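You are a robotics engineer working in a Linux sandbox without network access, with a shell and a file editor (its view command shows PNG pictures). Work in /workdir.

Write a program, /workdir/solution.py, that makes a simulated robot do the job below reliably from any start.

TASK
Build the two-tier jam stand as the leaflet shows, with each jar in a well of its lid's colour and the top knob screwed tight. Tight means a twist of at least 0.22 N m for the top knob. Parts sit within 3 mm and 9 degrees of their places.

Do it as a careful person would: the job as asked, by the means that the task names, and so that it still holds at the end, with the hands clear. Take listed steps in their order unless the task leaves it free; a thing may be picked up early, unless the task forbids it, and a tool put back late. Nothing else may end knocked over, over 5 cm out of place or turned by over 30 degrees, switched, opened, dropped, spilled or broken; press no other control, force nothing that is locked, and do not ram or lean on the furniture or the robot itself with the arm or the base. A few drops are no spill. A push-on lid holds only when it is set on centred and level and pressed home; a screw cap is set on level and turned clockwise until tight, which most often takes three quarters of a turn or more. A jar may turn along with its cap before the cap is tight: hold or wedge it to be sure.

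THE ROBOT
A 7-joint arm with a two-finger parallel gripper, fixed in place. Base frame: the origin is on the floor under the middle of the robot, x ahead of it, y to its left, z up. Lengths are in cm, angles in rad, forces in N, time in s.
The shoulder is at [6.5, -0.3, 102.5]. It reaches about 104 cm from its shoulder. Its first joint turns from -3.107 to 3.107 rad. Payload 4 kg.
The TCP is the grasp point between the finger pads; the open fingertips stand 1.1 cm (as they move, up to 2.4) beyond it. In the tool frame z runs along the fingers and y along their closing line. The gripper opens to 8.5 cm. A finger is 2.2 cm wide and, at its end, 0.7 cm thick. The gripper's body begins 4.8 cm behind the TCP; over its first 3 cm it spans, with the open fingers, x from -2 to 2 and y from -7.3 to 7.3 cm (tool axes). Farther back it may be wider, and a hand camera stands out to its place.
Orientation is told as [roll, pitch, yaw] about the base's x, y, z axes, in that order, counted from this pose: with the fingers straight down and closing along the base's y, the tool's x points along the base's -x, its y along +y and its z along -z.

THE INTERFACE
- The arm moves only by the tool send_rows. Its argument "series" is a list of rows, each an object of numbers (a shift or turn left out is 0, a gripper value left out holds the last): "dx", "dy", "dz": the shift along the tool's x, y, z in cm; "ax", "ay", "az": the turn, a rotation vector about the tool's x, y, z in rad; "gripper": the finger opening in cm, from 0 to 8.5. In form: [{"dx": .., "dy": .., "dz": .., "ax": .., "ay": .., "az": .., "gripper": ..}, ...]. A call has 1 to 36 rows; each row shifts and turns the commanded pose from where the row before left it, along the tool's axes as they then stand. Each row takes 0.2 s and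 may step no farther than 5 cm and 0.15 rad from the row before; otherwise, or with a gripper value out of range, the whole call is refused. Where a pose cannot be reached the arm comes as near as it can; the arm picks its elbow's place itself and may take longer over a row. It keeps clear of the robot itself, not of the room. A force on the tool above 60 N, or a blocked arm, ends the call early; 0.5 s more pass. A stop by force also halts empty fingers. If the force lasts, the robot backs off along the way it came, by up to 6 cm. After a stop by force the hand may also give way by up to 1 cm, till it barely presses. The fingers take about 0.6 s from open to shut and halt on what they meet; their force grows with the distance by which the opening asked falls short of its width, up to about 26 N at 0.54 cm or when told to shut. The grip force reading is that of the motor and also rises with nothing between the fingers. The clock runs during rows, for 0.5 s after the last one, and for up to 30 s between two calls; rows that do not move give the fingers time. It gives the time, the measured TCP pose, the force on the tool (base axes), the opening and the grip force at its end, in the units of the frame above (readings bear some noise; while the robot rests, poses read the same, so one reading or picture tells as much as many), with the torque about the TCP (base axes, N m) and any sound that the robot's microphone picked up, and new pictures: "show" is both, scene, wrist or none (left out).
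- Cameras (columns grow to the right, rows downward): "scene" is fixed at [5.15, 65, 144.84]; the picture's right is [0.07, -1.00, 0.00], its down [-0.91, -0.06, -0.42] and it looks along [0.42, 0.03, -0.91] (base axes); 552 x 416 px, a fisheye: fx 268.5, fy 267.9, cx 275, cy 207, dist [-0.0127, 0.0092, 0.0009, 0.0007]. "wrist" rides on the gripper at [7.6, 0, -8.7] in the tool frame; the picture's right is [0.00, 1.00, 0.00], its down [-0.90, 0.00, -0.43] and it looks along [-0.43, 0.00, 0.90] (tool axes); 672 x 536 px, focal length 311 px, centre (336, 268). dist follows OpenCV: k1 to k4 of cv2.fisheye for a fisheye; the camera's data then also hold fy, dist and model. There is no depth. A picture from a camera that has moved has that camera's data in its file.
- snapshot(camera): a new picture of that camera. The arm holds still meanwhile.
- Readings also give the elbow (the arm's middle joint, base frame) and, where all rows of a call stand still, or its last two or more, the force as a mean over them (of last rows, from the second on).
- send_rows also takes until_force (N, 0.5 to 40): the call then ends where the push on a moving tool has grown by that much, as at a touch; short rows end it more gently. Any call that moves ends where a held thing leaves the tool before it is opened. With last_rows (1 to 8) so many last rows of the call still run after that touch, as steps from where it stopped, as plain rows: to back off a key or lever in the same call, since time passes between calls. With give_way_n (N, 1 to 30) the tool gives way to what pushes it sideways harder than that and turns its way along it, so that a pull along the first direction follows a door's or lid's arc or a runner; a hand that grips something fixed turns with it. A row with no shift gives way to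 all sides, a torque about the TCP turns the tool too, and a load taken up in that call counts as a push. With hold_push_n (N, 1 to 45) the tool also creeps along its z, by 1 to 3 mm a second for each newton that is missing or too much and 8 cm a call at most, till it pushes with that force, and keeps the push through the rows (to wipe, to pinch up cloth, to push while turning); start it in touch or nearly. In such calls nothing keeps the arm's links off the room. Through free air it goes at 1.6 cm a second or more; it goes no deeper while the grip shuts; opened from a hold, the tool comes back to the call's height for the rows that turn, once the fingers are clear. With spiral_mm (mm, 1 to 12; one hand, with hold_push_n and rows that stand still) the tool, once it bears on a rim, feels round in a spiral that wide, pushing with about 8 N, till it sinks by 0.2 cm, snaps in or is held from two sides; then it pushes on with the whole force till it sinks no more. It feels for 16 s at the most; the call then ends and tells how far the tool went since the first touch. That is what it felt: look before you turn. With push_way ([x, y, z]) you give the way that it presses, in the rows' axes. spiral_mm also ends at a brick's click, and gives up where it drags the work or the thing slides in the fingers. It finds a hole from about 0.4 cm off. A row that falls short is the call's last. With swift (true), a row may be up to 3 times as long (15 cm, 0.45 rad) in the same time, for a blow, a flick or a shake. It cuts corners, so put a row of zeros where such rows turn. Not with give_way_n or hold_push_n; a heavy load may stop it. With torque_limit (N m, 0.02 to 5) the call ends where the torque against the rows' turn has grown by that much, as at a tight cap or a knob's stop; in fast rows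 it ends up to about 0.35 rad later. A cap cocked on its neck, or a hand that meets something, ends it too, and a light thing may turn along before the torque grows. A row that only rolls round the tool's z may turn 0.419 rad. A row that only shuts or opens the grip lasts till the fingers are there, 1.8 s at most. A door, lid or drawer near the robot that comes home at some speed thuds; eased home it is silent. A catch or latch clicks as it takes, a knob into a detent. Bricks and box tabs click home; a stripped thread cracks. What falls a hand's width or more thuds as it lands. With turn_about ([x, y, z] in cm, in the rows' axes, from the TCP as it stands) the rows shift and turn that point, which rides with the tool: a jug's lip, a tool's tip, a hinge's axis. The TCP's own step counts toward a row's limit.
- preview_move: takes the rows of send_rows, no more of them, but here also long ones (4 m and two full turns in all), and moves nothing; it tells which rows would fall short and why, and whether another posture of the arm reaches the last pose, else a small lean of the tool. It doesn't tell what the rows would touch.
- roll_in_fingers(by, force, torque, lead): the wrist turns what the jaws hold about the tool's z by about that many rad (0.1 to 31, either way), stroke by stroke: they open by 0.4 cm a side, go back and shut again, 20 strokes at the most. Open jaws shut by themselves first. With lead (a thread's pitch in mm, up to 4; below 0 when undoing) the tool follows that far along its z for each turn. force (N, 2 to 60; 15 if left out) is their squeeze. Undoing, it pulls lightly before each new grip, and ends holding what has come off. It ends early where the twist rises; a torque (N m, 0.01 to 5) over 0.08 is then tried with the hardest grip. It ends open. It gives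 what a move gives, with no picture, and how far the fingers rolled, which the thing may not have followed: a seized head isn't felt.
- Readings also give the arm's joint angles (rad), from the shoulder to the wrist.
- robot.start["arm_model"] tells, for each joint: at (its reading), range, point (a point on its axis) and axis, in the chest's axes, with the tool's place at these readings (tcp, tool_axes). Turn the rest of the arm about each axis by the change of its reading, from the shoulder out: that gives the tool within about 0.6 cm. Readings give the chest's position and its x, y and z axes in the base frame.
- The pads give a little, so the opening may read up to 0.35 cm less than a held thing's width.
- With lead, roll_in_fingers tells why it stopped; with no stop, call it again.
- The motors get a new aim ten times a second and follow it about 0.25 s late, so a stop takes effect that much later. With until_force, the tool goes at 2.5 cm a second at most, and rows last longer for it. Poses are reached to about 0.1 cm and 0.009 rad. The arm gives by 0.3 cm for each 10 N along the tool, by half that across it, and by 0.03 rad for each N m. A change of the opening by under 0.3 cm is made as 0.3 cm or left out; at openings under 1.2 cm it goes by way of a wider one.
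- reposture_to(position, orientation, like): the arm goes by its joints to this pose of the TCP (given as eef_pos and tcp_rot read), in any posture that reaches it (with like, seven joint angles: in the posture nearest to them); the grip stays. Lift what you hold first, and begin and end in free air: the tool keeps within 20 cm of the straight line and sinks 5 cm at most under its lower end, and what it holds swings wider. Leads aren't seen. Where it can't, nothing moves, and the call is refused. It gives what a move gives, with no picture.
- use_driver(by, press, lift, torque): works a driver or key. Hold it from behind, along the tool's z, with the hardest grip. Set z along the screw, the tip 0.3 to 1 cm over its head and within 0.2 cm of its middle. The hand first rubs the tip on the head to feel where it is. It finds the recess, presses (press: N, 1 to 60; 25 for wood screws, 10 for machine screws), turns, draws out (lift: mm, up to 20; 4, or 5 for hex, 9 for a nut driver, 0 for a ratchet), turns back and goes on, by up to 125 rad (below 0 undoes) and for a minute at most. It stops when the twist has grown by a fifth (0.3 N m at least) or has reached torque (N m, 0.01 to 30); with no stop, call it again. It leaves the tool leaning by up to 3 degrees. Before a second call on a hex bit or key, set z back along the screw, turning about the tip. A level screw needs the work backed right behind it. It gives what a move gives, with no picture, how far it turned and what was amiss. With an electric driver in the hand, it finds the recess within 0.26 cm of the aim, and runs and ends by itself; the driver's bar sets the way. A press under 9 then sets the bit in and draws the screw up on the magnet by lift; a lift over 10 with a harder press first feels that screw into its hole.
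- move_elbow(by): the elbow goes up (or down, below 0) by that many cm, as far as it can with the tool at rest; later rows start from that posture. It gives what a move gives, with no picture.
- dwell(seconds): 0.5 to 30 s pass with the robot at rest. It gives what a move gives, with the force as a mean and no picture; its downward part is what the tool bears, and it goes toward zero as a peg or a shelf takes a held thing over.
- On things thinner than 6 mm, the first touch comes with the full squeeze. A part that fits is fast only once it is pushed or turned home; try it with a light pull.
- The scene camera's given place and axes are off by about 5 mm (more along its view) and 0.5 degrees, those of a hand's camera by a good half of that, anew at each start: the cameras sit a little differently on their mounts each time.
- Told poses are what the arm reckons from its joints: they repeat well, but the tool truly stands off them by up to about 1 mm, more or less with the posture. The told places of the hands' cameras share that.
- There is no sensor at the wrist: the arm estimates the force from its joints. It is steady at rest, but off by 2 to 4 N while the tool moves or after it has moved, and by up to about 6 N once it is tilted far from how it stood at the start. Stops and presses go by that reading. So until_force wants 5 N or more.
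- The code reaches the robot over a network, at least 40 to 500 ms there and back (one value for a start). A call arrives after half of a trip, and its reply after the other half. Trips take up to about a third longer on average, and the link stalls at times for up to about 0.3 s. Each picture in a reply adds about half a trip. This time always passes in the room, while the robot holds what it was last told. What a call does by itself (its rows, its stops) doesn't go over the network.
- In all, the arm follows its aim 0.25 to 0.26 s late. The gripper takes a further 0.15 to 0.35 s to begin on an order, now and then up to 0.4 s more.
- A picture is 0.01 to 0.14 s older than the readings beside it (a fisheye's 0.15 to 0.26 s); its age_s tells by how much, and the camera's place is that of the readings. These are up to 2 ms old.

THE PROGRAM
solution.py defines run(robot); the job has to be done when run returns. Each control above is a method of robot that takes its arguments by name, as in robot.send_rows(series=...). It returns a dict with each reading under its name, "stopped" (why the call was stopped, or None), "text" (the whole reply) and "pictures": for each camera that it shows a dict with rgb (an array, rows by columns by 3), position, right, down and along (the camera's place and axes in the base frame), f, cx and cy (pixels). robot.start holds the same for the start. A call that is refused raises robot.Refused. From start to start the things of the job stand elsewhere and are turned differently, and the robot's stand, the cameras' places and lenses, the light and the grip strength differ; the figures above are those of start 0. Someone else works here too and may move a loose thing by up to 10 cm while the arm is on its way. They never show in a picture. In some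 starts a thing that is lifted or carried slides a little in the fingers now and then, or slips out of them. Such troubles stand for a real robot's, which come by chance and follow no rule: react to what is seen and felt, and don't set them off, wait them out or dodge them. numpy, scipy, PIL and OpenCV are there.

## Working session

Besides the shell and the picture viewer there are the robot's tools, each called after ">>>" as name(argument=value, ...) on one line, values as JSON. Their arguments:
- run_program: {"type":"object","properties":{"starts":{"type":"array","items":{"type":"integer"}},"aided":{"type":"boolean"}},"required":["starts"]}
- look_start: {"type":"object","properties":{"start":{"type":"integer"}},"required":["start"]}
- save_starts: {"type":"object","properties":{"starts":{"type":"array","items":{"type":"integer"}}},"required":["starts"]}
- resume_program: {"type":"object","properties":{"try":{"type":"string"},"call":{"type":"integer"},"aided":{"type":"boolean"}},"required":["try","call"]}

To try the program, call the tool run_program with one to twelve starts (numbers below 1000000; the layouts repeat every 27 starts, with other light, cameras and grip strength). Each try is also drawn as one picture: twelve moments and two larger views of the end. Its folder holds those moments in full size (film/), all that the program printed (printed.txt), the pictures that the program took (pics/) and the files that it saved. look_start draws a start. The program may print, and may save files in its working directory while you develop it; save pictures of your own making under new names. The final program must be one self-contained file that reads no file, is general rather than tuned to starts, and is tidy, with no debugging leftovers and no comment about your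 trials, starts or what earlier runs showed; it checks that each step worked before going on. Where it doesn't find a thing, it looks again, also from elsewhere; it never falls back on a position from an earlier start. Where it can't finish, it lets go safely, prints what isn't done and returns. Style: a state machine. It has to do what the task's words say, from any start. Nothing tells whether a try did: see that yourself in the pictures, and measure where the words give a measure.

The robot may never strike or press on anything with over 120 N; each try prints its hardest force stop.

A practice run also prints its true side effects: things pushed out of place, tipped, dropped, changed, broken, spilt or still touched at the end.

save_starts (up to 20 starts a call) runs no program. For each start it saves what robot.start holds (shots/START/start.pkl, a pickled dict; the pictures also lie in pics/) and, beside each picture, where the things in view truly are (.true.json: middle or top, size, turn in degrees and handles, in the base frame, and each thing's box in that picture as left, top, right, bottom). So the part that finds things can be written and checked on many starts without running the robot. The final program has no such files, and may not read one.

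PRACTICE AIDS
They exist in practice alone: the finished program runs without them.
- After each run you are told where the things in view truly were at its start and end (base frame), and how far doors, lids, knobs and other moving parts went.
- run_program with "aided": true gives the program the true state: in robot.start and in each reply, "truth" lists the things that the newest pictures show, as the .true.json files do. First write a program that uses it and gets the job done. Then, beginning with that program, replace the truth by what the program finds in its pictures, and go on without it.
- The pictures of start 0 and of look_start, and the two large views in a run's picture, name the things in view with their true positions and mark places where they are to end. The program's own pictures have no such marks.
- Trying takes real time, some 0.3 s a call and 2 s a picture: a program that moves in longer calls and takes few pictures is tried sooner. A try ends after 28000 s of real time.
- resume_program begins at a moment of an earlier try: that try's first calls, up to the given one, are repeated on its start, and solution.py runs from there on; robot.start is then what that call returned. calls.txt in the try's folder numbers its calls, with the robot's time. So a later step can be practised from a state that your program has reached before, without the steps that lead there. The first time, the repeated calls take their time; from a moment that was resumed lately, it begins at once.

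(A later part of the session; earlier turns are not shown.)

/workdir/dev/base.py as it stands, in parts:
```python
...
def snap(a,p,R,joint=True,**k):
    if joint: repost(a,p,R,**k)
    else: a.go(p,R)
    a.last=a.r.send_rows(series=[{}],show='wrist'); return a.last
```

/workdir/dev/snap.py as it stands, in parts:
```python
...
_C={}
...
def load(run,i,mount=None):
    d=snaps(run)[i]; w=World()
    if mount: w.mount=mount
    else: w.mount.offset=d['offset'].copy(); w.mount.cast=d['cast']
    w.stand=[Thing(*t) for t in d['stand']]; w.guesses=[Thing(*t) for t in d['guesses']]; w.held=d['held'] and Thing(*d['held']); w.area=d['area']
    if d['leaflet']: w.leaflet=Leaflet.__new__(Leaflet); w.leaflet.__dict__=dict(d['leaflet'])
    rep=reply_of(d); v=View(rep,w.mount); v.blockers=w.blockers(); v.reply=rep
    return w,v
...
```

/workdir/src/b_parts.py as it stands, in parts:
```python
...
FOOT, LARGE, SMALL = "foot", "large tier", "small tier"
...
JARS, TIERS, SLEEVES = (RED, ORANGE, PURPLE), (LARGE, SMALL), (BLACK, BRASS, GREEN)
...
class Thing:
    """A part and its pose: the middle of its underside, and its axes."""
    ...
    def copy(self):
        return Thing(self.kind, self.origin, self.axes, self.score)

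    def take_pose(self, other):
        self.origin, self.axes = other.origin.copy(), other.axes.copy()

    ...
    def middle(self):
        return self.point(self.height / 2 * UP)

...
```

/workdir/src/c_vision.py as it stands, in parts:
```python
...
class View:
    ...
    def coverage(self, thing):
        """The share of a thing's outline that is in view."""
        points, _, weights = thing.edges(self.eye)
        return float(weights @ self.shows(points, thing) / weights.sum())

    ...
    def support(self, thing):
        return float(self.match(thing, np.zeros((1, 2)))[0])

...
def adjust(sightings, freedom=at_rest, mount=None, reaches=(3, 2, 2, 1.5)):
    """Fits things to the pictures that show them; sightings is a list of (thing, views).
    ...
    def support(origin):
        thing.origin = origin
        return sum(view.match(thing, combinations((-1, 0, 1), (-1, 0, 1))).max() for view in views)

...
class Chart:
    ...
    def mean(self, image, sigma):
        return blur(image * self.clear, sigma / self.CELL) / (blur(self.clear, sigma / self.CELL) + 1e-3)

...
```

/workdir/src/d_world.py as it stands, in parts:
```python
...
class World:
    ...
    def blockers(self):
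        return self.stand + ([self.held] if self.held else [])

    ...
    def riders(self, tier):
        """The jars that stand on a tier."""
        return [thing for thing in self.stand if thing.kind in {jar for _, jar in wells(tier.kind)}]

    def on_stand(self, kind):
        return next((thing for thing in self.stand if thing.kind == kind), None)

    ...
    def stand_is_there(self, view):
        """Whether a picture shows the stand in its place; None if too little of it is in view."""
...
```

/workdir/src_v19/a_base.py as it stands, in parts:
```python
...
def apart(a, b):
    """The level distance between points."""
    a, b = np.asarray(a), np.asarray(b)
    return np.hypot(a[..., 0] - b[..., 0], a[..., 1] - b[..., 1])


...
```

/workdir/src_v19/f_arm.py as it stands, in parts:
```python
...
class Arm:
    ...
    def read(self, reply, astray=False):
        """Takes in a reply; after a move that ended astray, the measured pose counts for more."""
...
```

```bash
cd /workdir && cat src/b_parts.py; cat dev/hook.py dev/snap.py dev/t_yaw.py
```

```text
# ---------------------------------------------------------------- the parts

RED, ORANGE, PURPLE = "red jar", "orange jar", "purple jar"
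FOOT, LARGE, SMALL = "foot", "large tier", "small tier"
BLACK, BRASS, GREEN = "black sleeve", "brass sleeve", "green sleeve"
WASHER, KNOB = "washer", "top knob"
JARS, TIERS, SLEEVES = (RED, ORANGE, PURPLE), (LARGE, SMALL), (BLACK, BRASS, GREEN)
STACK = (BLACK, LARGE, BRASS, SMALL, GREEN, WASHER, KNOB)  # on the post, from the bottom up

# radius and height
SIZE = {RED: (2.07, 4.2), ORANGE: (2.07, 4.2), PURPLE: (2.07, 4.2),
        FOOT: (7.2, 20.6), LARGE: (11.5, 2.8), SMALL: (7.8, 2.8),
        BLACK: (1.23, 2.0), BRASS: (1.23, 5.2), GREEN: (1.23, 3.4),
        WASHER: (1.62, 0.8), KNOB: (1.63, 3.6)}
COUNT = {kind: 4 if kind in JARS else 1 for kind in SIZE}

FOOT_RIM, FOOT_TOP, POST_TOP = 1.0, 2.0, 17.2  # heights on the foot; the stud stands on the post
PLATE, RING = 0.7, 1.3  # heights on a tier
LID, LABEL, KNOB_HEAD = 3.2, (0.89, 2.49), (1.8, 3.1)  # heights on a jar and on the knob
POST, HUB, HOLE = 0.49, 1.24, 0.54  # half widths of the square shapes
GLASS, JAR_BASE, KNOB_TOP, KNOB_STEM = 2.06, 1.98, 1.27, 1.08  # radii
STUD, STUD_TIP, SLEEVE_BORE, WASHER_BORE = 0.38, 0.28, 0.87, 0.5
WELL, WELL_RING = 2.25, 2.64  # radii of a well, inside and outside
TIER_PLAY = 0.035  # the angle by which a tier can tip on the post


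def wells(kind):
    """The middles of a part's wells in its own frame, each with the jar that it takes."""
    if kind == LARGE:
        return [(8.7 * way(k * np.pi / 4), (RED, ORANGE)[k % 2]) for k in range(8)]
    return [(5.0 * way(k * np.pi / 2), PURPLE) for k in range(4) if kind == SMALL]


def seat(kind):
    """The height at which a part sits on the post."""
    return TABLE + FOOT_TOP + sum(SIZE[below][1] for below in STACK[:STACK.index(kind)])


def line(a, b, count, weight):
    """Edge samples (point, tangent, weight) along a straight edge."""
    s = (np.arange(count)[:, None] + 0.5) / count
    return np.hstack([a + s * (b - a), np.tile(np.append(unit(b - a), weight), (count, 1))])


def round_edges(eye, r, z0, z1, count, middle=(0, 0, 0), bore=False, crease=0.5, low=0.4, sides=0, weight=1.0):
    """Edge samples of a cylinder or a bore that are seen from eye.

    crease weighs the near end's rim where it meets a visible wall, low the far end's rim.
    """
    out = circle(count)
    to_eye = (eye - middle) * [1, 1, 0]
    wall_seen = (out @ to_eye > r) != bore
    if eye[2] < (z0 + z1) / 2:
        z0, z1 = z1, z0
    cap_seen = abs(eye[2] - z0) > abs(z1 - z0)
    found = []
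    for z, share in ((z1, np.where(wall_seen, crease if cap_seen else 1.0, float(cap_seen))),
                     (z0, low * wall_seen)):
        found.append(np.column_stack([middle + r * out + z * UP, np.cross(UP, out), weight * share]))
    distance = np.linalg.norm(to_eye)
    if sides and distance > r + 0.15 * abs(eye[2] - z1):
        for sign in (-1, 1):
            side = middle + r * way(bearing(middle, eye) + sign * np.arccos(r / distance))
            found.append(line(side + z0 * UP, side + z1 * UP, sides, 1.0))
    found = np.vstack(found)
    return found[found[:, 6] > 0]


def wall_edge(eye, r, z, count, weight):
    """Edge samples of a line round a cylinder's wall, where it faces the eye well."""
    out = circle(count)
    out = out[out @ eye - r > 0.17 * abs(eye[2] - z)]
    return np.column_stack([r * out + z * UP, np.cross(UP, out), np.full(len(out), weight)])


def square_edges(eye, half, z0, z1, count, rim=1.0, upright=1.0, crease=0.5):
    """Edge samples of the top rim and the upright edges of a square prism."""
    found = [np.zeros((0, 7))]
    for k in range(4):
        normal, onward = way(k * np.pi / 2), way((k + 1) * np.pi / 2)
        corner = half * (normal + onward)
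        seen = eye @ normal > half, eye @ onward > half
        if rim:
            middle = half * normal + z1 * UP
            found.append(line(middle - 0.8 * half * onward, middle + 0.8 * half * onward,
                              count, rim * (crease if seen[0] else 1.0)))
        if upright and any(seen):
            found.append(line(corner + z0 * UP, corner + z1 * UP, count, upright * (crease if all(seen) else 1.0)))
    return np.vstack(found)


def passes(points, eye, solids):
    """Whether the lines from these points to an eye pass by upright cylinders (x, y, radius, bottom, top)."""
    free, ray = np.ones(points.shape[:-1], bool), eye - points + 1e-9
    for x, y, r, bottom, top in solids:
        enter, leave = np.sort([(z - points[..., 2]) / ray[..., 2] for z in (bottom, top)], 0)
        enter, leave = np.maximum(enter, 0), np.minimum(leave, 1)
        nearest = (((x, y) - points[..., :2]) * ray[..., :2]).sum(-1) / (ray[..., :2] ** 2).sum(-1)
        passing = points + ray * np.minimum(np.maximum(nearest, enter), leave)[..., None]
        free &= (enter > leave) | (apart(passing, (x, y)) > r)
    return free


def outline(kind, eye, upright):
    """Edge samples of a part as seen from eye, all in the part's own frame."""
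    (r, height), body = SIZE[kind], []
    end_on = 1.0 if upright else ramp((abs(eye[2] - height / 2) - height / 2) / np.linalg.norm(eye), 0.15, 0.6)
    low = 0.3 if upright else 1.0  # the rim on which a part stands lies in its shadow
    if kind in JARS:
        found = [round_edges(eye, r, LID, height - 0.05, 48, crease=0, low=0.15 if eye[2] > height else 1, sides=3)]
        found += [wall_edge(eye, GLASS, z, 48, 0.7) for z in LABEL]
        if not upright:
            body = [(0, 0, GLASS - 0.05, 0.3, height - 0.1)]
            found += [round_edges(eye, JAR_BASE, 0, LID, 48, crease=0, low=0.7),
                      round_edges(eye, GLASS, 0.4, 2.6, 0, sides=6)]
    elif kind in SLEEVES:
        found = [round_edges(eye, r, 0, height, 32, crease=end_on / 2, low=low, sides=int((1 + 3.4 * low) * height)),
                 round_edges(eye, SLEEVE_BORE, 0, height, 24, bore=True, crease=1, low=0, weight=end_on)]
    elif kind == WASHER:
        found = [round_edges(eye, r, 0, height, 40, crease=end_on, low=1 - upright),
                 round_edges(eye, WASHER_BORE, 0, height, 12, bore=True, crease=1, low=0, weight=end_on)]
    elif kind == KNOB:
        neck, shoulder = KNOB_HEAD
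        body = [(0, 0, r - 0.05, neck + 0.05, shoulder - 0.05), (0, 0, KNOB_STEM - 0.05, 0.05, shoulder)]
        found = [round_edges(eye, r, neck, shoulder, int(20 + 20 * end_on), crease=0, low=0.5, sides=6 - 3 * upright),
                 round_edges(eye, KNOB_TOP, neck + 0.5, height, int(20 - 10 * end_on), crease=end_on, low=1),
                 round_edges(eye, KNOB_STEM, 0, neck + 0.5, 24, crease=end_on / 2, low=low, sides=8),
                 round_edges(eye, WASHER_BORE, 0, neck, 12, bore=True, crease=1, low=0, weight=end_on)]
    elif kind in TIERS:
        found = [round_edges(eye, r, 0, PLATE, 72, crease=0.3, low=0),
                 square_edges(eye, HUB, PLATE, height, 5, upright=0.5),
                 square_edges(eye, HOLE, 0, height, 2, upright=0, crease=1)]
        for middle, _ in wells(kind):
            found.append(round_edges(eye, WELL_RING, PLATE, RING, 20, middle, crease=0))
            found.append(round_edges(eye, WELL, PLATE, RING, 20, middle, bore=True, crease=0))
    else:
        found = [round_edges(eye, r, 0, FOOT_RIM, 72, crease=0, low=0.3),
                 round_edges(eye, STUD, POST_TOP + 0.5, height - 0.2, 12, crease=0, low=0, sides=8),
                 round_edges(eye, STUD_TIP, 0, height, 12, crease=1, low=0)]
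    found = np.vstack(found)
    return found[passes(found[:, :3], eye, body)]


class Thing:
    """A part and its pose: the middle of its underside, and its axes."""

    def __init__(self, kind, origin, axes=None, score=0.0):
        self.kind, self.score = kind, score
        self.origin = np.array(origin, float)
        self.axes = np.eye(3) if axes is None else np.array(axes, float)
        self.radius, self.height = SIZE[kind]
        self.poise = 0.0  # the evidence that a jar's ends are not swapped

    def copy(self):
        return Thing(self.kind, self.origin, self.axes, self.score)

    def take_pose(self, other):
        self.origin, self.axes = other.origin.copy(), other.axes.copy()

    def point(self, local):
        return self.origin + np.asarray(local, float) @ self.axes.T

    def out_of(self, origin, axes):
        """This thing, taken from a frame with this origin and these axes into the base frame."""
        return Thing(self.kind, origin + axes @ self.origin, axes @ self.axes, self.score)

    def into(self, origin, axes):
        return self.out_of(-axes.T @ origin, axes.T)

    @property
    def middle(self):
        return self.point(self.height / 2 * UP)

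    @property
    def yaw(self):
        return float(np.arctan2(self.axes[1, 0], self.axes[0, 0]))

    @property
    def lean(self):
        return float(np.arccos(np.clip(self.axes[2, 2], -1, 1)))

    @property
    def upright(self):
        return bool(self.lean < 0.6)

    @property
    def lying(self):
        return bool(abs(self.lean - np.pi / 2) < np.pi / 2 - 0.6)

    @property
    def level(self):
        """The height of what the thing rests on."""
        return self.middle[2] - (self.radius if self.lying else self.height / 2)

    @property
    def aloft(self):
        """Whether the thing rests on another part."""
        return bool(self.level > TABLE + 0.4)

    def matches(self, other):
        """Whether two findings tell of the same part in the same pose."""
        parallel = self.axes[:, 2] @ other.axes[:, 2]
        parallel = parallel if self.kind == KNOB else abs(parallel)
        return self.kind == other.kind and np.linalg.norm(self.middle - other.middle) < 1.5 and parallel > 0.95

    def edges(self, eye):
        """Points, tangents and weights of the edges that are seen from eye."""
        found = outline(self.kind, (eye - self.origin) @ self.axes, self.upright)
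        return self.point(found[:, :3]), found[:, 3:6] @ self.axes.T, found[:, 6]

    def solids(self):
        """Upright cylinders (x, y, radius, bottom, top) that enclose the thing."""
        if self.lying:
            overhang = max(self.height / 2 - 0.6 * self.radius, 0)
            middles = self.middle + np.outer((-overhang, 0, overhang), self.axes[:, 2])
            return np.array([[x, y, 1.05 * self.radius, z - self.radius, z + self.radius] for x, y, z in middles])
        if self.kind == FOOT:
            shape = [(self.radius, FOOT_RIM), (4.0, 1.8), (POST * 2 ** 0.5, self.height)]
        elif self.kind in TIERS:
            shape = [(self.radius, RING), (HUB * 2 ** 0.5, self.height)]
        else:
            shape = [(self.radius, self.height)]
        x, y, z = self.middle - self.height / 2 * UP
        sway = np.sin(self.lean) * (self.lean > 0.1)
        return np.array([[x, y, r, z - sway * r, z + top + sway * r] for r, top in shape])


def resting(kind, spot, lean=0.0, yaw=0.0):
    """A part that rests with its middle above a spot, its top leaning toward yaw."""
    thing = Thing(kind, spot, spin(2, yaw) @ spin(1, lean))
    thing.origin += spot - at_height(thing.middle, thing.level)
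    return thing


def solids_of(things):
    return np.vstack([np.zeros((0, 5))] + [thing.solids() for thing in things])


def carry_along(things, before, after):
    """Moves things as if they were fixed to a part that went from one pose to another."""
    for thing in things:
        thing.take_pose(thing.into(before.origin, before.axes).out_of(after.origin, after.axes))


def shift_along(things, before, after):
    """Shifts things by as much as a part went from one pose to another."""
    for thing in things:
        thing.origin = thing.origin + after.origin - before.origin


# ================================================================ development hook
import pickle as _pk, time as _tm
_TN={'jam stand foot':FOOT,'large tier':LARGE,'small tier':SMALL,'strawberry jam jar':RED,'marmalade jar':ORANGE,'grape jelly jar':PURPLE,'short black sleeve':BLACK,'long brass sleeve':BRASS,'green sleeve':GREEN,'thick washer':WASHER,'top knob':KNOB}
_LOG=open('log.txt','w'); _SNAP=[]; _B=[None]; _CALLS=[0]
def _log(*a): print(*a,file=_LOG,flush=True)
def _r(x,n=2): return np.round(np.asarray(x,float),n).tolist()
def _truth(reply):
    T=reply.get('truth') or []; T=T['things'] if isinstance(T,dict) else T
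    return [t for t in T if t['name'] in _TN]
def _err(thing,reply=None):
    T=[t for t in _truth(reply or _B[0].arm.reply) if _TN[t['name']]==thing.kind]
    if not T: return 'n/a'
    m=thing.middle; t=min(T,key=lambda t:np.linalg.norm(np.array(t['centre'])-m))
    s=f"err{_r(m-t['centre'])} tilt {t.get('tilt')}/{np.degrees(thing.lean):.1f}"
    if thing.radius>5: s+=f" dyaw {np.degrees(wrap(thing.yaw-np.radians(t['yaw']),np.pi/2)):.1f}"
    return s
def _dump(t): return t and (t.kind,t.origin.copy(),t.axes.copy(),float(t.score))
_ARMED=[False]; _DROP=0; _DROPS=Counter(); _RNG=[None]
class _Robot:
    def __init__(s,r): s._r=r; s.start=r.start; s.Refused=r.Refused
    def __getattr__(s,name):
        def call(**k):
            b=_B[0]
            if _ARMED[0] and name=='send_rows':
                _ARMED[0]=False; n=int(_RNG[0].integers(5,21)); kind=b.job.kind
                if n<len(k['series']) and _RNG[0].random()<_DROP*(0 if kind==FOOT or _DROPS[kind]>(kind in JARS) or not b.job.base else .25 if kind in JARS else .65):
                    _DROPS[kind]+=1; S=k['series'][:n]; S[n-3]['gripper']=b.arm.width+1.0
                    s._r.send_rows(series=S); rep=dict(s._r.send_rows(series=[{'gripper':0.0}])); _CALLS[0]+=2
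                    rep['stopped']=f'INJECTED row {n}: the held thing left the tool'; _log('    #%d'%_CALLS[0],rep['stopped']); return rep
            try: rep=getattr(s._r,name)(**k)
            except s._r.Refused as e: _log('    REFUSED',name,str(e)[:200]); raise
            _CALLS[0]+=1
            if name=='roll_in_fingers' and rep['stopped']: _log('    TEXT',rep['text'][rep['text'].find('fingers rolled'):].replace('\n',' | '))
            extra=[l for l in rep['text'].split('\n') if any(w in l for w in('reach','sound','thud','click','crack','short'))]
            if rep['stopped'] or extra or name=='roll_in_fingers': _log(f"    #{_CALLS[0]} {name} t{rep.get('time_s')} pos{rep['eef_pos']} F{rep['contact_force']} M{rep['moment']} w{rep['grip_width']} q{_r(rep['joint angles'],1)}",rep['stopped'],extra, rep['text'][rep['text'].find('fingers rolled'):][:34].replace('\n',' | ') if name=='roll_in_fingers' else '')
            return rep
        return call
def _wrap(cls,name,after):
    f=getattr(cls,name)
    def g(self,*a,**k):
        out=f(self,*a,**k); after(self,out,*a); return out
    setattr(cls,name,g)
def _pic(b,view):
    w=b.world; rep=dict(b.arm.reply); p=dict(rep['pictures']['wrist']); p['rgb']=cv2.imencode('.png',np.asarray(p['rgb'],np.uint8))[1]; rep['pictures']={'wrist':p}
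    _SNAP.append(dict(reply=rep,offset=w.mount.offset.copy(),cast=w.mount.cast.copy(),stand=[_dump(t) for t in w.stand],guesses=[_dump(t) for t in w.guesses],held=_dump(w.held),leaflet=w.leaflet and dict(w.leaflet.__dict__),area=w.area,state=_STATE[0],job=b.job and _dump(b.job.thing)))
    _log(f'  pic {len(_SNAP)-1}',*(['ODD',_odd(rep)] if _odd(rep) else []))
_STATE=['']
_wrap(Builder,'picture',_pic)
_wrap(World,'refit_load',lambda w,o,v:_log('    load',_err(w.held),o,'sup %.2f cov %.2f'%(w.held.score,v.coverage(w.held)),'slid %.2f'%np.linalg.norm(_B[0].load.out_of(v.tcp,v.tool).origin-w.held.origin)))
_wrap(World,'refit_knob',lambda w,o,v,k:_log('    knob z %.2f sup %.2f'%(k.origin[2],o)))
_wrap(World,'confirms',lambda w,o,v,t:_log('    confirms',o,t.kind,_err(t),'sup %.2f cov %.2f'%(v.support(t),v.coverage(t))))
_wrap(World,'find_stand',lambda w,o,v:_log('    find_stand',o,_err(w.stand[0])))
_wrap(World,'check_jars',lambda w,o,v:_log('    jars',[round(float(t.score),2) for t in w.stand if t.kind in JARS],'loose',[(t.kind,_r(t.origin),round(float(t.score),2)) for t in w.guesses if t.level>74.4]))
def _odd(rep): return [(_TN[t['name']],t['centre'],t.get('tilt')) for t in _truth(rep) if (t.get('tilt') or 0)>6]
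_wrap(World,'refit_post',lambda w,o,v:_log('    post',_err(w.stand[0]),'sup %.2f cov %.2f'%(v.support(w.stand[0]),v.coverage(w.stand[0]))))
_wrap(World,'refit_tier',lambda w,o,v,t:_log('    tier',_err(t),'sup %.2f cov %.2f'%(v.support(t),v.coverage(t))))
_wrap(World,'stand_is_there',lambda w,o,v:_log('    stand',o,w.landmark(v).kind,'sup %.2f cov %.2f'%(v.support(w.landmark(v)),v.coverage(w.landmark(v))),_err(w.landmark(v))))
_wrap(World,'calibrate',lambda w,o,*a:_log('    mount',_r(w.mount.offset,4),'missing',dict(w.wanted()-Counter(t.kind for t in w.loose())),'low',[(t.kind,round(float(t.score),2)) for t in w.loose() if t.score<.55]))
import io as _io
_SAVED={}; _RESUME=None; _ALL=Counter()
class _P(_pk.Pickler):
    def persistent_id(s,o): return o.__name__ if isinstance(o,type) and globals().get(o.__name__) is o and o is not Counter else None
class _U(_pk.Unpickler):
    def persistent_load(s,n): return globals()[n]
def _save(b,name):
    d={k:v for k,v in b.__dict__.items() if k not in('robot','arm','views','visits','plan')}; d['plan']=b.plan and tuple(b.plan); d['aim']=(b.arm.point,b.arm.axes)
    f=_io.BytesIO(); _P(f).dump(d); _SAVED[_CALLS[0],name]=f.getvalue()
def _restore(b,run,call,name):
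    d=_U(_io.BytesIO(_pk.load(open(f'/workdir/runs/{run}/states.pkl','rb'))[call,name])).load()
    b.arm.point,b.arm.axes=d.pop('aim'); d['plan']=d['plan'] and Plan(*d['plan']); b.__dict__.update(d); _CALLS[0]=call
    Builder.survey=lambda b: State[name.upper()]
def _state(name):
    f=getattr(Builder,name)
    def g(b):
        _save(b,name); _STATE[0]=name; _ARMED[0]=name=='carry'; t0=_tm.process_time()
        if name=='recover' and b.load: _log('    truth of load',_err(b.load.out_of(*tool_pose(b.arm.reply))),'load at',_r(b.load.out_of(*tool_pose(b.arm.reply)).origin,1))
        _log(f"{name.upper()} #{_CALLS[0]} t{b.arm.reply.get('time_s')} pose{_r(b.arm.pose)} q{_r(b.arm.joints,1)}")
        out=f(b); j=b.job
        if name=='choose' and j and out is State.APPROACH: _log(f"  JOB {j.kind} {'' if j.base else 'ASIDE'} from{_r(j.thing.origin,1)} lean {j.thing.lean:.1f}>{j.place.lean:.1f} score {j.thing.score:.2f} to{_r(j.goal().origin,1)} grip h{b.plan.grip[3]-azimuth(b.plan.grip):.2f} t{b.plan.grip[4]:.2f} cpu {_tm.process_time()-t0:.1f}")
        if name=='approach': _log('    thing',_err(j.thing),'score %.2f'%j.thing.score)
        if name=='study': _log('    foot',_err(b.world.stand[0]))
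        if name=='grasp': _log('    width',b.arm.width)
        if name=='grasp' and b.load: _log('    gripped',_err(b.load.out_of(*tool_pose(b.arm.reply))),b.arm.reply['grip_force'])
        if name=='carry' and b.load: _log('    carried',_err(b.load.out_of(*tool_pose(b.arm.reply))),b.arm.width,b.arm.reply['contact_force'])
        if name=='lower' and b.load: _log('    lowered',_err(b.load.out_of(*tool_pose(b.arm.reply))),'above goal %.2f'%(b.load.out_of(*tool_pose(b.arm.reply)).origin[2]-j.goal().origin[2]),b.arm.reply['contact_force'])
        if name=='search': _log('    missing',dict(b.world.missing()),'FALLEN',[(t.kind,_r(t.middle,1),round(np.degrees(t.lean)),round(float(t.score),2)) for t in b.world.loose() if t.lean>.1 or t.level>74.4])
        _ALL[name]+=1
        return out
    setattr(Builder,name,g)
for _s in State:
    if hasattr(Builder,_s.name.lower()): _state(_s.name.lower())
def _final(b):
    w,arm=b.world,b.arm
    if b.twists<2: return
    T={}
    for d in _SNAP[-3:]:
        for t in _truth(d['reply']): T[t['name'],tuple(np.round(np.array(t['centre'])/.5))]=t
    tiers={_TN[t['name']]:t for t in T.values() if _TN[t['name']] in TIERS}; out=[]
    for t in T.values():
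        k=_TN[t['name']]; tier=tiers.get(SMALL if k==PURPLE else LARGE)
        if k in JARS and tier:
            c=np.array(tier['centre']); out.append(min(float(apart(t['centre'],c+spin(2,np.radians(tier['yaw']))@m)) for m,j in wells(_TN[tier['name']]) if j==k))
    _log('FINAL jar offsets',_r(sorted(out)),'tilts',max(t.get('tilt') or 0 for t in T.values()) if T else None)
    if not _MEASURE: return
    knob=w.on_stand(KNOB); b.job=Job(knob,knob,w.stand[0]); pose=b.job.grips([azimuth(knob.origin)+.5],[0.0])[0]
    b.swing(perch(pose)); b.go(raised(pose,2.5)); arm.follow([pose])
    def turn(n,a,tag):
        r=[]
        for _ in range(n):
            rep=b.robot.send_rows(series=[{'az':a},{},{},{}]); r.append((round(float(wrap(rep['tcp_rot'][2]-y0)),3),rep['moment'][2]))
        _log('TWIST',tag,r)
    y0=arm.reply['tcp_rot'][2]
    turn(4,-.02,'free back'); turn(4,.02,'free on'); b.robot.send_rows(series=[{'gripper':0.0}]); turn(10,-.015,'undo'); turn(14,.015,'on'); b.robot.send_rows(series=[{'gripper':5.0}]); b.robot.send_rows(series=[{'dz':-3}]*3)
_MEASURE=False; _SEED=0
def run(robot):
    b=_B[0]=Builder(_Robot(robot)); t0=_tm.time()
    _RNG[0]=np.random.default_rng(int(abs(sum(robot.start['eef_pos']))*100)+_SEED)
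    if _RESUME: _restore(b,*_RESUME)
    try: b.work(); _final(b)
    finally:
        _pk.dump(_SAVED,open('states.pkl','wb'))
        _log('END real',round(_tm.time()-t0),'cpu',round(_tm.process_time()),dict(_ALL)); [_pk.dump(_SNAP[i:i+20],open(f'snaps{i//20:03}.pkl','wb')) for i in range(0,len(_SNAP),20)]
        print('end',{k:v for k,v in _ALL.items() if k in('search','study','grasp','lower','recover','tighten','inspect','find_stand')})
exec(open('/workdir/dev/lib.py').read())
_C={}
def snaps(run):
    if run not in _C: _C[run]=[d for f in sorted(glob.glob(f'/workdir/runs/{run}/snaps*.pkl') or glob.glob(f'/workdir/keep/{run}/snaps*.pkl')) for d in pickle.load(open(f,'rb'))]
    return _C[run]
def reply_of(d):
    rep=dict(d['reply']); p=dict(rep['pictures']['wrist']); p['rgb']=cv2.imdecode(p['rgb'],1); rep['pictures']={'wrist':p}; return rep
def load(run,i,mount=None):
    d=snaps(run)[i]; w=World()
    if mount: w.mount=mount
    else: w.mount.offset=d['offset'].copy(); w.mount.cast=d['cast']
    w.stand=[Thing(*t) for t in d['stand']]; w.guesses=[Thing(*t) for t in d['guesses']]; w.held=d['held'] and Thing(*d['held']); w.area=d['area']
    if d['leaflet']: w.leaflet=Leaflet.__new__(Leaflet); w.leaflet.__dict__=dict(d['leaflet'])
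    rep=reply_of(d); v=View(rep,w.mount); v.blockers=w.blockers(); v.reply=rep
    return w,v
def truths(v):
    T=v.reply.get('truth') or []; T=T['things'] if isinstance(T,dict) else T
    return [t for t in T if t['name'] in TN]
def true_of(v,thing):
    T=[t for t in truths(v) if TN[t['name']]==thing.kind]
    return min(T,key=lambda t:np.linalg.norm(np.array(t['centre'])-thing.middle)) if T else None
def sheet(ims,cols=2,name='a'):
    ims=list(ims)
    while len(ims)%cols: ims.append(np.zeros_like(ims[0]))
    cv2.imwrite(f'/workdir/pics/{name}.png',np.vstack([np.hstack(ims[i:i+cols]) for i in range(0,len(ims),cols)]))
def label(im,s): cv2.putText(im,str(s),(8,22),0,.7,(0,255,255),2); return im
if __name__=='__main__' and len(sys.argv)>2:
    out=[]
    for a in sys.argv[2:]:
        w,v=load(sys.argv[1],int(a.rstrip('r'))); out.append(label(draw(v,[] if a[-1]=='r' else w.blockers()+w.loose(),label=False),a))
    sheet(out,2 if len(out)<5 else 3)
import sys; A=sys.argv; sys.argv=['x']
exec(open('/workdir/dev/snap.py').read())
CASES=[]
for run,i,S in pickle.load(open('dev/study.pkl','rb')):
    _C[run]=S; w,_=load(run,3); V=[load(run,k,w.mount)[1] for k in range(3)]
    for v in V: v.blockers=w.blockers()
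    t=true_of(V[1],w.stand[0])
    if t and apart(t['centre'],w.stand[0].origin)<.25: CASES.append((run,i,w.stand[0],V,np.radians(t['yaw'])))
def ev(f,name=''):
    E=[]
    for run,i,foot,V,y in CASES:
        f(V,foot); E.append(np.degrees(wrap(foot.yaw-y,np.pi/2)))
    E=np.array(E); print(name,'n',len(E),'rms %.2f'%np.sqrt((E**2).mean()),'mean %.2f'%E.mean(),np.sort(abs(E))[-6:].round(1),flush=True)
if __name__=='__main__' and len(A)<2:
    ev(turn_to_post,'now')
    def make(half=POST,z0=5.,pw=.5,sq=False):
        def f(views,foot):
            def strength(yaw):
                post=Thing(FOOT,foot.origin,spin(2,yaw)); s=0
                for v in views:
                    e=square_edges((v.eye-post.origin)@post.axes,half,z0,POST_TOP-.3,30,rim=0,crease=1)
                    P=post.point(e[:,:3]); side=way(bearing(v.eye,foot.origin)+np.pi/2)
                    uv=v.project(P+np.linspace(-.15,.15,21)[:,None,None]*side)
                    st=v.project(P+.01*UP)-v.project(P); n=st[:,::-1]*[1,-1]/np.linalg.norm(st,axis=1,keepdims=True)
                    x=(v.across(uv,n)**pw*sample(v.clear,uv))
                    s+=(x.sum(1)/90 if sq else x.mean(1)).max()
                return s
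            foot.axes=spin(2,max(np.arange(90)*np.pi/180,key=strength))
        return f
    for kw in ({},dict(z0=10),dict(z0=10,half=.47),dict(z0=10,half=.5),dict(z0=10,pw=1),dict(z0=10,pw=.25),dict(z0=13)): ev(make(**kw),str(kw))
```

```bash
cd /workdir && cp -r src src_v20 && cat dev/lib.py | head -40; python - <<'E'
import pickle
L=pickle.load(open('/workdir/dev/insp.pkl','rb'))
print(len(L)); print([(r,i) for r,i,s in L][:12])
E
grep -n "INSPECT" -A14 keep/029_start52/log.txt | head -90
```

```text
import pickle,json,glob,time,sys
for f in sorted(glob.glob('/workdir/src/[a-z]_*.py')): exec(compile(open(f).read(),f,'exec'))
def truth(s): return json.load(open(f'/workdir/shots/{s%27}/pics/000_scene.true.json'))['things']
TN={'jam stand foot':FOOT,'large tier':LARGE,'small tier':SMALL,'strawberry jam jar':RED,'marmalade jar':ORANGE,'grape jelly jar':PURPLE,'short black sleeve':BLACK,'long brass sleeve':BRASS,'green sleeve':GREEN,'thick washer':WASHER,'top knob':KNOB}
def draw(v,things,k=1,gam=.75,label=True):
    im=cv2.resize(((v.rgb/255)**gam*255).astype(np.uint8)[:,:,::-1],None,fx=k,fy=k,interpolation=cv2.INTER_CUBIC)
    for t in things:
        _,uv,n,w,_=v.trace(t)
        for (x,y),ok,ww in zip(uv,sample(v.clear,uv),w): 
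            if abs(x)<2000 and abs(y)<2000 and ww>0 and ok>.99: cv2.circle(im,(int(round((x+.5)*k-.5)),int(round((y+.5)*k-.5))),0 if k<2 else 1,(0,255,0),-1)
        if label:
            x,y=v.project(t.middle)*k
            if abs(x)<5000 and abs(y)<5000: cv2.putText(im,f'{t.kind[:3]}{t.score:.2f}',(int(x)+12,int(y)),0,.4,(255,255,0),1)
    return im
def learn_cast(V,m): m.learn_cast(V)
SURV=[(int(f.split('start')[1].split('/')[0]),f) for f in sorted(glob.glob('/workdir/runs/009*/shots.pkl')+glob.glob('/workdir/runs/013*/shots.pkl'))]
195
[('025_start3', 84), ('025_start3', 85), ('025_start3', 86), ('025_start3', 115), ('025_start3', 116), ('025_start3', 117), ('025_start3', 140), ('025_start3', 141), ('025_start3', 142), ('025_start4', 79), ('025_start4', 80), ('025_start4', 81)]
407:INSPECT #319 t720.2 pose[27.03, 31.21, 86.46, -0.08, 0.3] q[1.3, 0.4, 0.2, 2.1, 0.4, 0.6, -1.6]
408-  pic 78
409-    tier err[-0.03, -0.11, -0.01] tilt 0/0.1 dyaw -0.2 sup 0.73 cov 0.51
410-    stand True large tier sup 0.73 cov 0.51 err[-0.03, -0.11, -0.01] tilt 0/0.1 dyaw -0.2
411-  pic 79
412-    tier err[0.08, -0.1, 0.0] tilt 0/0.1 dyaw -0.2 sup 0.67 cov 0.44
413-    stand True large tier sup 0.67 cov 0.44 err[0.08, -0.1, 0.0] tilt 0/0.1 dyaw -0.2
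414-  pic 80
415-    tier err[0.17, -0.01, 0.0] tilt 0/0.1 dyaw -0.2 sup 0.75 cov 0.47
416-    stand True large tier sup 0.75 cov 0.47 err[0.17, -0.01, 0.0] tilt 0/0.1 dyaw -0.2
417-    jars [0.86, 0.78, 0.84, 0.75, 0.76, 0.83, 0.77, 0.73] loose []
418-CHOOSE #331 t759.9 pose[40.28, 28.53, 87.94, 2.32, 0.93] q[0.2, 0.8, 0.0, 1.6, -0.8, 1.4, 2.5]
419-  JOB brass sleeve  from[50.0, 21.9, 74.0] lean 0.0>0.0 score 0.75 to[30.0, 39.5, 80.8] grip h-1.06 t0.60 cpu 0.4
420-APPROACH #331 t759.9 pose[40.28, 28.53, 87.94, 2.32, 0.93] q[0.2, 0.8, 0.0, 1.6, -0.8, 1.4, 2.5]
421-  pic 81
--
591:INSPECT #458 t1046.4 pose[25.44, 36.65, 94.66, 0.82, 0.29] q[0.9, 0.2, -0.2, 2.0, 0.3, 0.6, -0.5]
592-  pic 109
593-    tier err[-0.05, -0.05, -0.02] tilt 0/0.3 dyaw 0.1 sup 0.67 cov 0.56
594-    stand True small tier sup 0.67 cov 0.56 err[-0.05, -0.05, -0.02] tilt 0/0.3 dyaw 0.1
595-  pic 110
596-    tier err[0.07, -0.05, -0.0] tilt 0/0.1 dyaw 0.0 sup 0.68 cov 0.61
597-    stand True small tier sup 0.68 cov 0.61 err[0.07, -0.05, -0.0] tilt 0/0.1 dyaw 0.0
598-  pic 111
599-    tier err[0.11, 0.01, -0.0] tilt 0/0.3 dyaw 0.2 sup 0.76 cov 0.53
600-    stand True small tier sup 0.76 cov 0.53 err[0.11, 0.01, -0.0] tilt 0/0.3 dyaw 0.2
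601-    jars [0.77, 1.0, 0.75, 0.74, 0.71, 0.64, 0.63, 0.84, 0.84, 0.83, 0.83] loose [('orange jar', [38.39, 36.45, 79.11], 0.78)]
602-CHOOSE #466 t1073.9 pose[40.26, 28.43, 95.94, 2.32, 0.93] q[2.7, -1.3, 1.7, 1.6, 0.3, 1.3, 1.5]
603-  JOB green sleeve ASIDE from[46.0, 28.0, 74.0] lean 0.0>0.0 score 0.84 to[50.0, 30.0, 74.0] grip h0.00 t0.30 cpu 2.3
604-APPROACH #466 t1073.9 pose[40.26, 28.43, 95.94, 2.32, 0.93] q[2.7, -1.3, 1.7, 1.6, 0.3, 1.3, 1.5]
605-  pic 112
```

```bash
cd /workdir && sed -n '/^# -.*job/,$p' src/e_planner.py | head -5; grep -n "^def \|^class " src/e_planner.py; sed -n '/^def open_places/,$p' src/e_planner.py
```

```text
# ---------------------------------------------------------------- choosing the next job

def all_goals(origin, axes):
    """Each part where it is to end, in the leaflet's order, for a foot with this pose."""
    goals = [Thing(FOOT, origin, axes)]
5:def chain(q):
18:def wrist_of(poses):
23:def corner_angle(side, other, opposite):
28:def slack(poses):
39:def posture(pose, swivel, flip):
59:def postures(pose):
63:def span(a, b):
69:def spaced(route, step):
75:def in_reach(pose):
82:def perch(pose):
92:def cylinder_gaps(points, solids):
99:def route_options(start, end, inland=None):
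126:class Space:
251:class Job:
329:def between_pads(load):
336:def placings(load, goal, headings):
344:class Planner:
455:def all_goals(origin, axes):
464:def open_places(world):
477:def building_site(world):
495:def hinders(thing, spot, foot, site):
503:def later_planner(world, site, kind):
510:def in_the_way(world, site):
517:def free_spots(world, thing, site):
538:def asides(world, thing, site):
553:def refuges(world, source):
560:def possible_jobs(world):
580:def next_job(world):
def open_places(world):
    """The places of the leaflet's first step that is not done, and the part on which they are given."""
    for kind in STACK:
        part = world.on_stand(kind)
        if not part:
            return [Thing(kind, (seat(kind) - TABLE) * UP)], world.stand[0]
        empty = [Thing(jar, middle + PLATE * UP) for middle, jar in wells(kind)
                 if all(apart(t.origin, part.point(middle)) > 1 for t in world.riders(part))]
        if empty:
            return empty, part
    return [], None


def building_site(world):
    """Where to build: at the foot if the arm can work there, else at the handiest place near it."""
    foot, steps = world.stand[0], np.arange(-24, 24.1, 1.5)

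    def suits(places, play):
        behind = world.leaflet.distance(places) if world.leaflet else np.inf
        return (abs(radius(places) - 54) < 8 + play) & (behind > 16.5 - play)

    places = foot.origin + combinations(steps, steps, [0])
    places = places[suits(places, 0) & (world.margin(places) > foot.radius)]
    if world.on_stand(LARGE) or suits(foot.origin, 3) or world.handled[foot] > 2 or not len(places):
        return foot.origin
    cost = apart(places, foot.origin)
    for thing in world.loose():
        cost += (2 + 3 * thing.radius) * hinders(thing, thing.origin, foot, places)
    return places[np.argmin(cost)]


def hinders(thing, spot, foot, site):
    """Whether a part at a spot is in the way of the foot going to its site, or of the large tier there."""
    path = np.linspace(foot.origin, site, 8, axis=-2)
    passed = apart(np.asarray(spot)[..., None, :], path).min(-1) < foot.radius + thing.radius + 1.5
    covered = apart(spot, site) < SIZE[LARGE][0] + thing.radius + 1.3
    return (passed & (apart(site, foot.origin) > 0.5)) | (covered & (thing.kind not in (BLACK, LARGE)))


def later_planner(world, site, kind):
    """A planner that sees only the stand, as it will be when a part of this kind is needed."""
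    goals = all_goals(site, world.stand[0].axes)
    last = max(i for i, goal in enumerate(goals) if goal.kind == kind)
    return Planner(world, things=goals[:last + (kind in JARS)])


def in_the_way(world, site):
    """The loose parts that the stand would cover or cut off, the nearest first."""
    near = sorted((t for t in world.loose() if apart(t.origin, site) < 40), key=lambda t: apart(t.origin, site))
    return (t for t in near if hinders(t, t.origin, world.stand[0], site)
            or not later_planner(world, site, t.kind).reaches(t))


def free_spots(world, thing, site):
    """Free and handy spots of the table for a part, the best first."""
    steps = np.arange(-90, 90, 2.0)
    spots = combinations(SHOULDER[0] + steps, steps, [TABLE])
    beside = apart(spots, site) - SIZE[LARGE][0] - thing.radius
    fit = (abs(radius(spots) - 55) < 20) & (beside > 3.5) & ~hinders(thing, spots, world.stand[0], site)
    spots, beside = spots[fit], beside[fit]
    others = Space([t for t in world.obstacles() if t is not thing or thing.aloft], world.leaflet)
    room = others.point_room(spots + 0.5 * UP, others.solids) - thing.radius
    cost = 0.04 * apart(spots, thing.origin) + 4 * ramp(room, 6, 1.5) ** 2 + ((radius(spots) - 55) / 9) ** 2
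    inside = world.margin(spots) - min(thing.radius, 7)
    cost += 1.5 * ramp(beside, 9, 3) + 2 * ramp(inside, 8, 0)
    cost[(room < 1.5) | (inside < 0) | (apart(spots, thing.origin) < 4 * thing.upright)] = np.inf
    later = later_planner(world, site, thing.kind)
    for _ in range(12):
        spot = spots[np.argmin(cost)]
        if cost.min() < np.inf and later.reaches(resting(thing.kind, spot, 0.0, thing.yaw)):
            yield spot
        cost[apart(spots, spot) < 5] = np.inf


def asides(world, thing, site):
    """Jobs that stand a part on a free spot or else lay a fallen one there so that it can be stood up."""
    if world.handled[thing] > 4:
        return
    spots, planner = [], Planner(world, thing)
    for spot in islice(free_spots(world, thing, site), 4):
        spots.append(spot)
        yield Job(thing, resting(thing.kind, spot))
    for spot in spots * (not thing.upright):
        for turn in (2.3, -2.3, 1.5, -1.5):
            laid = resting(thing.kind, spot, np.pi / 2, azimuth(spot) + turn)
            if planner.transfer(Job(laid, resting(thing.kind, spot))):
                yield from (Job(thing, laid, endwise=endwise) for endwise in sorted({False, thing.lying}))


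def refuges(world, source):
    """Places for a held part that cannot go to its goal: where it was taken, and then free spots."""
    yield source
    for spot in free_spots(world, source, world.stand[0].origin):
        yield Thing(source.kind, source.origin + spot - at_height(source.middle, source.level), source.axes)


def possible_jobs(world):
    """The jobs that would bring the work on, the most fitting first."""
    foot, site = world.stand[0], building_site(world)
    for thing in world.loose():
        if thing.aloft or not thing.upright:
            yield from asides(world, thing, site)
    if not world.on_stand(LARGE):
        for thing in in_the_way(world, site):
            yield from asides(world, thing, site)
    if apart(site, foot.origin) > 0.5:
        yield Job(foot, Thing(FOOT, site))
    places, base = open_places(world)
    jobs = [Job(thing, place, base) for place in places for thing in world.loose(place.kind)]
    jobs.sort(key=lambda job: 0.1 * apart(job.thing.origin, site) - radius(job.goal().origin))
    yield from [job for job in jobs if job.thing.upright][:8]
    for thing in dict.fromkeys(job.thing for job in jobs if job.thing.score > 0.45):
        for near in sorted(world.loose(), key=lambda t: apart(t.origin, thing.origin) - t.radius)[:3]:
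            yield from asides(world, near, site)


def next_job(world):
    """The first possible job for which there is a plan, and that plan."""
    for job in possible_jobs(world):
        plan = Planner(world, job.thing).transfer(job)
        if plan:
            return job, plan
    return None, None
```

```bash
cd /workdir && cat > dev/t_insp.py <<'E'
import sys; A=sys.argv; sys.argv=['x']
exec(open('/workdir/dev/snap.py').read())
L=pickle.load(open('dev/insp.pkl','rb'))
R=[]
k=0
while k+2<len(L):
    if not(L[k][0]==L[k+2][0] and L[k+2][1]==L[k][1]+2): k+=1; continue
    run=L[k][0]; _C[run]=[s for _,_,s in L[k:k+3]]
    w,v=load(run,2); V=[load(run,j,w.mount)[1] for j in range(2)]+[v]
    for x in V: x.blockers=w.blockers()
    w.stand_is_there(v)
    top=w.on_stand(SMALL) or w.on_stand(LARGE)
    for jar in [t for t in w.stand if t.kind in JARS]:
        seen=[x for x in V if x.coverage(jar)>.5]
        if not seen: continue
        true=jar.copy(); row=[]
        # wrong hypotheses: the model says the well is elsewhere than the jar (jar raised .6 and shifted .5)
        for off in (np.zeros(3), np.array([.4,.3,-.6]), np.array([-.4,-.3,-.6]), np.array([.3,-.4,-.35])):
            nominal=Thing(jar.kind,true.origin+off,true.axes)
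            out=[]
            for fr in ([.12,.12,.03,.005,.005,0],[0.3,0.3,0.3,0.04,0.04,0]):
                jar.take_pose(nominal)
                adjust([(jar,seen)],lambda _:np.diag(fr),reaches=(6,4,3,2,1.5))
                out+=[np.mean([x.support(jar) for x in seen]),max(x.support(jar) for x in seen),apart(jar.middle,nominal.middle),jar.middle[2]-nominal.middle[2]]
            row.append(out)
        jar.take_pose(true)
        R.append((run,L[k][1],jar.kind,jar in w.riders(top),len(seen),np.array(row)))
    k+=3
pickle.dump(R,open('/tmp/insp_r.pkl','wb'))
E
time python dev/t_insp.py; python - <<'E'
import pickle,numpy as np
np.set_printoptions(precision=2,suppress=True,linewidth=150)
R=pickle.load(open('/tmp/insp_r.pkl','rb'))
for top in (True,False):
  for n in (1,2,3):
    X=np.array([r[5] for r in R if r[3]==top and r[4]==n])
    if not len(X): continue
    print('top',top,'views',n,len(X))
    for h in range(4):
        print('  h',h,'\n',np.percentile(np.column_stack([X[:,h],X[:,h,4]-X[:,h,0]]),[0,50,100] if h==0 else [10,50,90],axis=0))
E
```

```text
top True views 2 48
  h 0 
 [[ 0.65  0.71  0.01 -0.08  0.66  0.72  0.   -0.14 -0.01]
 [ 0.81  0.85  0.07 -0.01  0.81  0.85  0.08 -0.04  0.01]
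 [ 0.85  0.88  0.23  0.05  0.85  0.89  0.24  0.1   0.04]]
  h 1 
 [[ 0.16  0.17  0.11 -0.    0.19  0.2   0.15  0.15  0.03]
 [ 0.51  0.71  0.28  0.    0.81  0.84  0.51  0.5   0.27]
 [ 0.59  0.79  0.36  0.02  0.85  0.88  0.58  0.58  0.34]]
  h 2 
 [[ 0.13  0.17  0.09 -0.    0.28  0.31  0.13  0.08  0.03]
 [ 0.38  0.43  0.17  0.    0.49  0.53  0.24  0.36  0.13]
 [ 0.42  0.47  0.23  0.01  0.81  0.86  0.37  0.52  0.42]]
  h 3 
 [[ 0.36  0.4   0.09 -0.    0.44  0.52  0.2  -0.4  -0.03]
 [ 0.49  0.69  0.26  0.    0.55  0.76  0.37 -0.07  0.05]
 [ 0.8   0.85  0.39  0.03  0.83  0.86  0.48  0.31  0.14]]
top True views 3 304
  h 0 
 [[ 0.59  0.7   0.01 -0.13  0.6   0.7   0.   -0.23 -0.01]
 [ 0.8   0.84  0.07 -0.04  0.81  0.85  0.07 -0.06  0.  ]
 [ 0.89  0.92  0.24  0.06  0.89  0.92  0.24  0.08  0.04]]
  h 1 
 [[0.21 0.33 0.13 0.   0.3  0.42 0.2  0.25 0.08]
 [0.35 0.64 0.22 0.01 0.78 0.82 0.47 0.48 0.38]
 [0.46 0.77 0.33 0.04 0.86 0.89 0.56 0.57 0.5 ]]
  h 2 
 [[ 0.16  0.24  0.06 -0.    0.18  0.29  0.06  0.03  0.  ]
 [ 0.23  0.36  0.17  0.01  0.33  0.43  0.22  0.23  0.08]
 [ 0.37  0.48  0.31  0.02  0.77  0.84  0.46  0.5   0.47]]
  h 3 
 [[ 0.38  0.49  0.15 -0.    0.41  0.56  0.12 -0.04 -0.01]
 [ 0.53  0.78  0.3   0.04  0.61  0.82  0.33  0.13  0.06]
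 [ 0.72  0.86  0.43  0.09  0.84  0.88  0.5   0.3   0.2 ]]
top False views 1 215
  h 0 
 [[ 0.44  0.44  0.01 -0.01  0.45  0.45  0.01 -0.16 -0.15]
 [ 0.74  0.74  0.09  0.    0.73  0.73  0.13  0.13  0.  ]
 [ 0.87  0.87  0.33  0.01  0.88  0.88  0.36  0.47  0.1 ]]
  h 1 
 [[ 0.24  0.24  0.1  -0.    0.33  0.33  0.18 -0.04  0.  ]
 [ 0.58  0.58  0.27  0.    0.67  0.67  0.37  0.14  0.06]
 [ 0.72  0.72  0.43  0.    0.81  0.81  0.5   0.44  0.21]]
  h 2 
 [[ 0.12  0.12  0.07 -0.    0.23  0.23  0.1  -0.03 -0.  ]
 [ 0.38  0.38  0.16  0.    0.44  0.44  0.24  0.08  0.04]
 [ 0.56  0.56  0.36  0.01  0.71  0.71  0.44  0.37  0.25]]
  h 3 
 [[ 0.34  0.34  0.06 -0.    0.41  0.41  0.07 -0.12 -0.02]
 [ 0.52  0.52  0.16  0.    0.56  0.56  0.21  0.03  0.02]
 [ 0.72  0.72  0.36  0.    0.77  0.77  0.45  0.28  0.11]]
top False views 2 15
  h 0 
 [[ 0.49  0.5   0.03 -0.02  0.51  0.54  0.02 -0.39 -0.02]
 [ 0.66  0.72  0.12 -0.01  0.69  0.72  0.1  -0.12  0.02]
 [ 0.74  0.77  0.25  0.01  0.76  0.79  0.26  0.26  0.09]]
  h 1 
 [[ 0.37  0.54  0.35  0.    0.52  0.63  0.36  0.18 -0.01]
 [ 0.66  0.68  0.47  0.01  0.68  0.71  0.5   0.38  0.03]
 [ 0.71  0.77  0.54  0.02  0.75  0.78  0.56  0.63  0.26]]
  h 2 
 [[ 0.47  0.55  0.26 -0.    0.56  0.62  0.31  0.01  0.  ]
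 [ 0.63  0.68  0.33  0.    0.68  0.74  0.4   0.23  0.05]
 [ 0.72  0.76  0.44  0.01  0.77  0.81  0.48  0.43  0.14]]
  h 3 
 [[ 0.4   0.41  0.19 -0.01  0.48  0.56  0.24 -0.07  0.  ]
 [ 0.57  0.62  0.32  0.    0.67  0.74  0.34  0.27  0.08]
 [ 0.75  0.77  0.41  0.01  0.76  0.78  0.44  0.55  0.1 ]]
top False views 3 21
  h 0 
 [[ 0.44  0.51  0.02 -0.05  0.55  0.6   0.01 -0.26 -0.01]
 [ 0.67  0.77  0.06 -0.03  0.68  0.78  0.09 -0.09  0.01]
 [ 0.77  0.85  0.17  0.02  0.78  0.86  0.16  0.07  0.11]]
  h 1 
 [[ 0.25  0.31  0.29 -0.    0.5   0.67  0.43  0.4   0.16]
 [ 0.37  0.61  0.38  0.01  0.67  0.79  0.48  0.47  0.29]
 [ 0.51  0.75  0.49  0.02  0.77  0.83  0.53  0.51  0.4 ]]
  h 2 
 [[0.38 0.52 0.16 0.   0.56 0.65 0.36 0.34 0.11]
 [0.46 0.59 0.25 0.01 0.64 0.76 0.43 0.43 0.2 ]
 [0.53 0.79 0.36 0.02 0.72 0.82 0.47 0.51 0.27]]
  h 3 
 [[ 0.45  0.58  0.19 -0.02  0.5   0.73  0.19 -0.26 -0.  ]
 [ 0.53  0.75  0.28 -0.01  0.56  0.78  0.28 -0.06  0.03]
 [ 0.64  0.82  0.35  0.02  0.69  0.84  0.39  0.19  0.13]]
real	1m50.452s
user	1m50.344s
sys	0m0.200s
```

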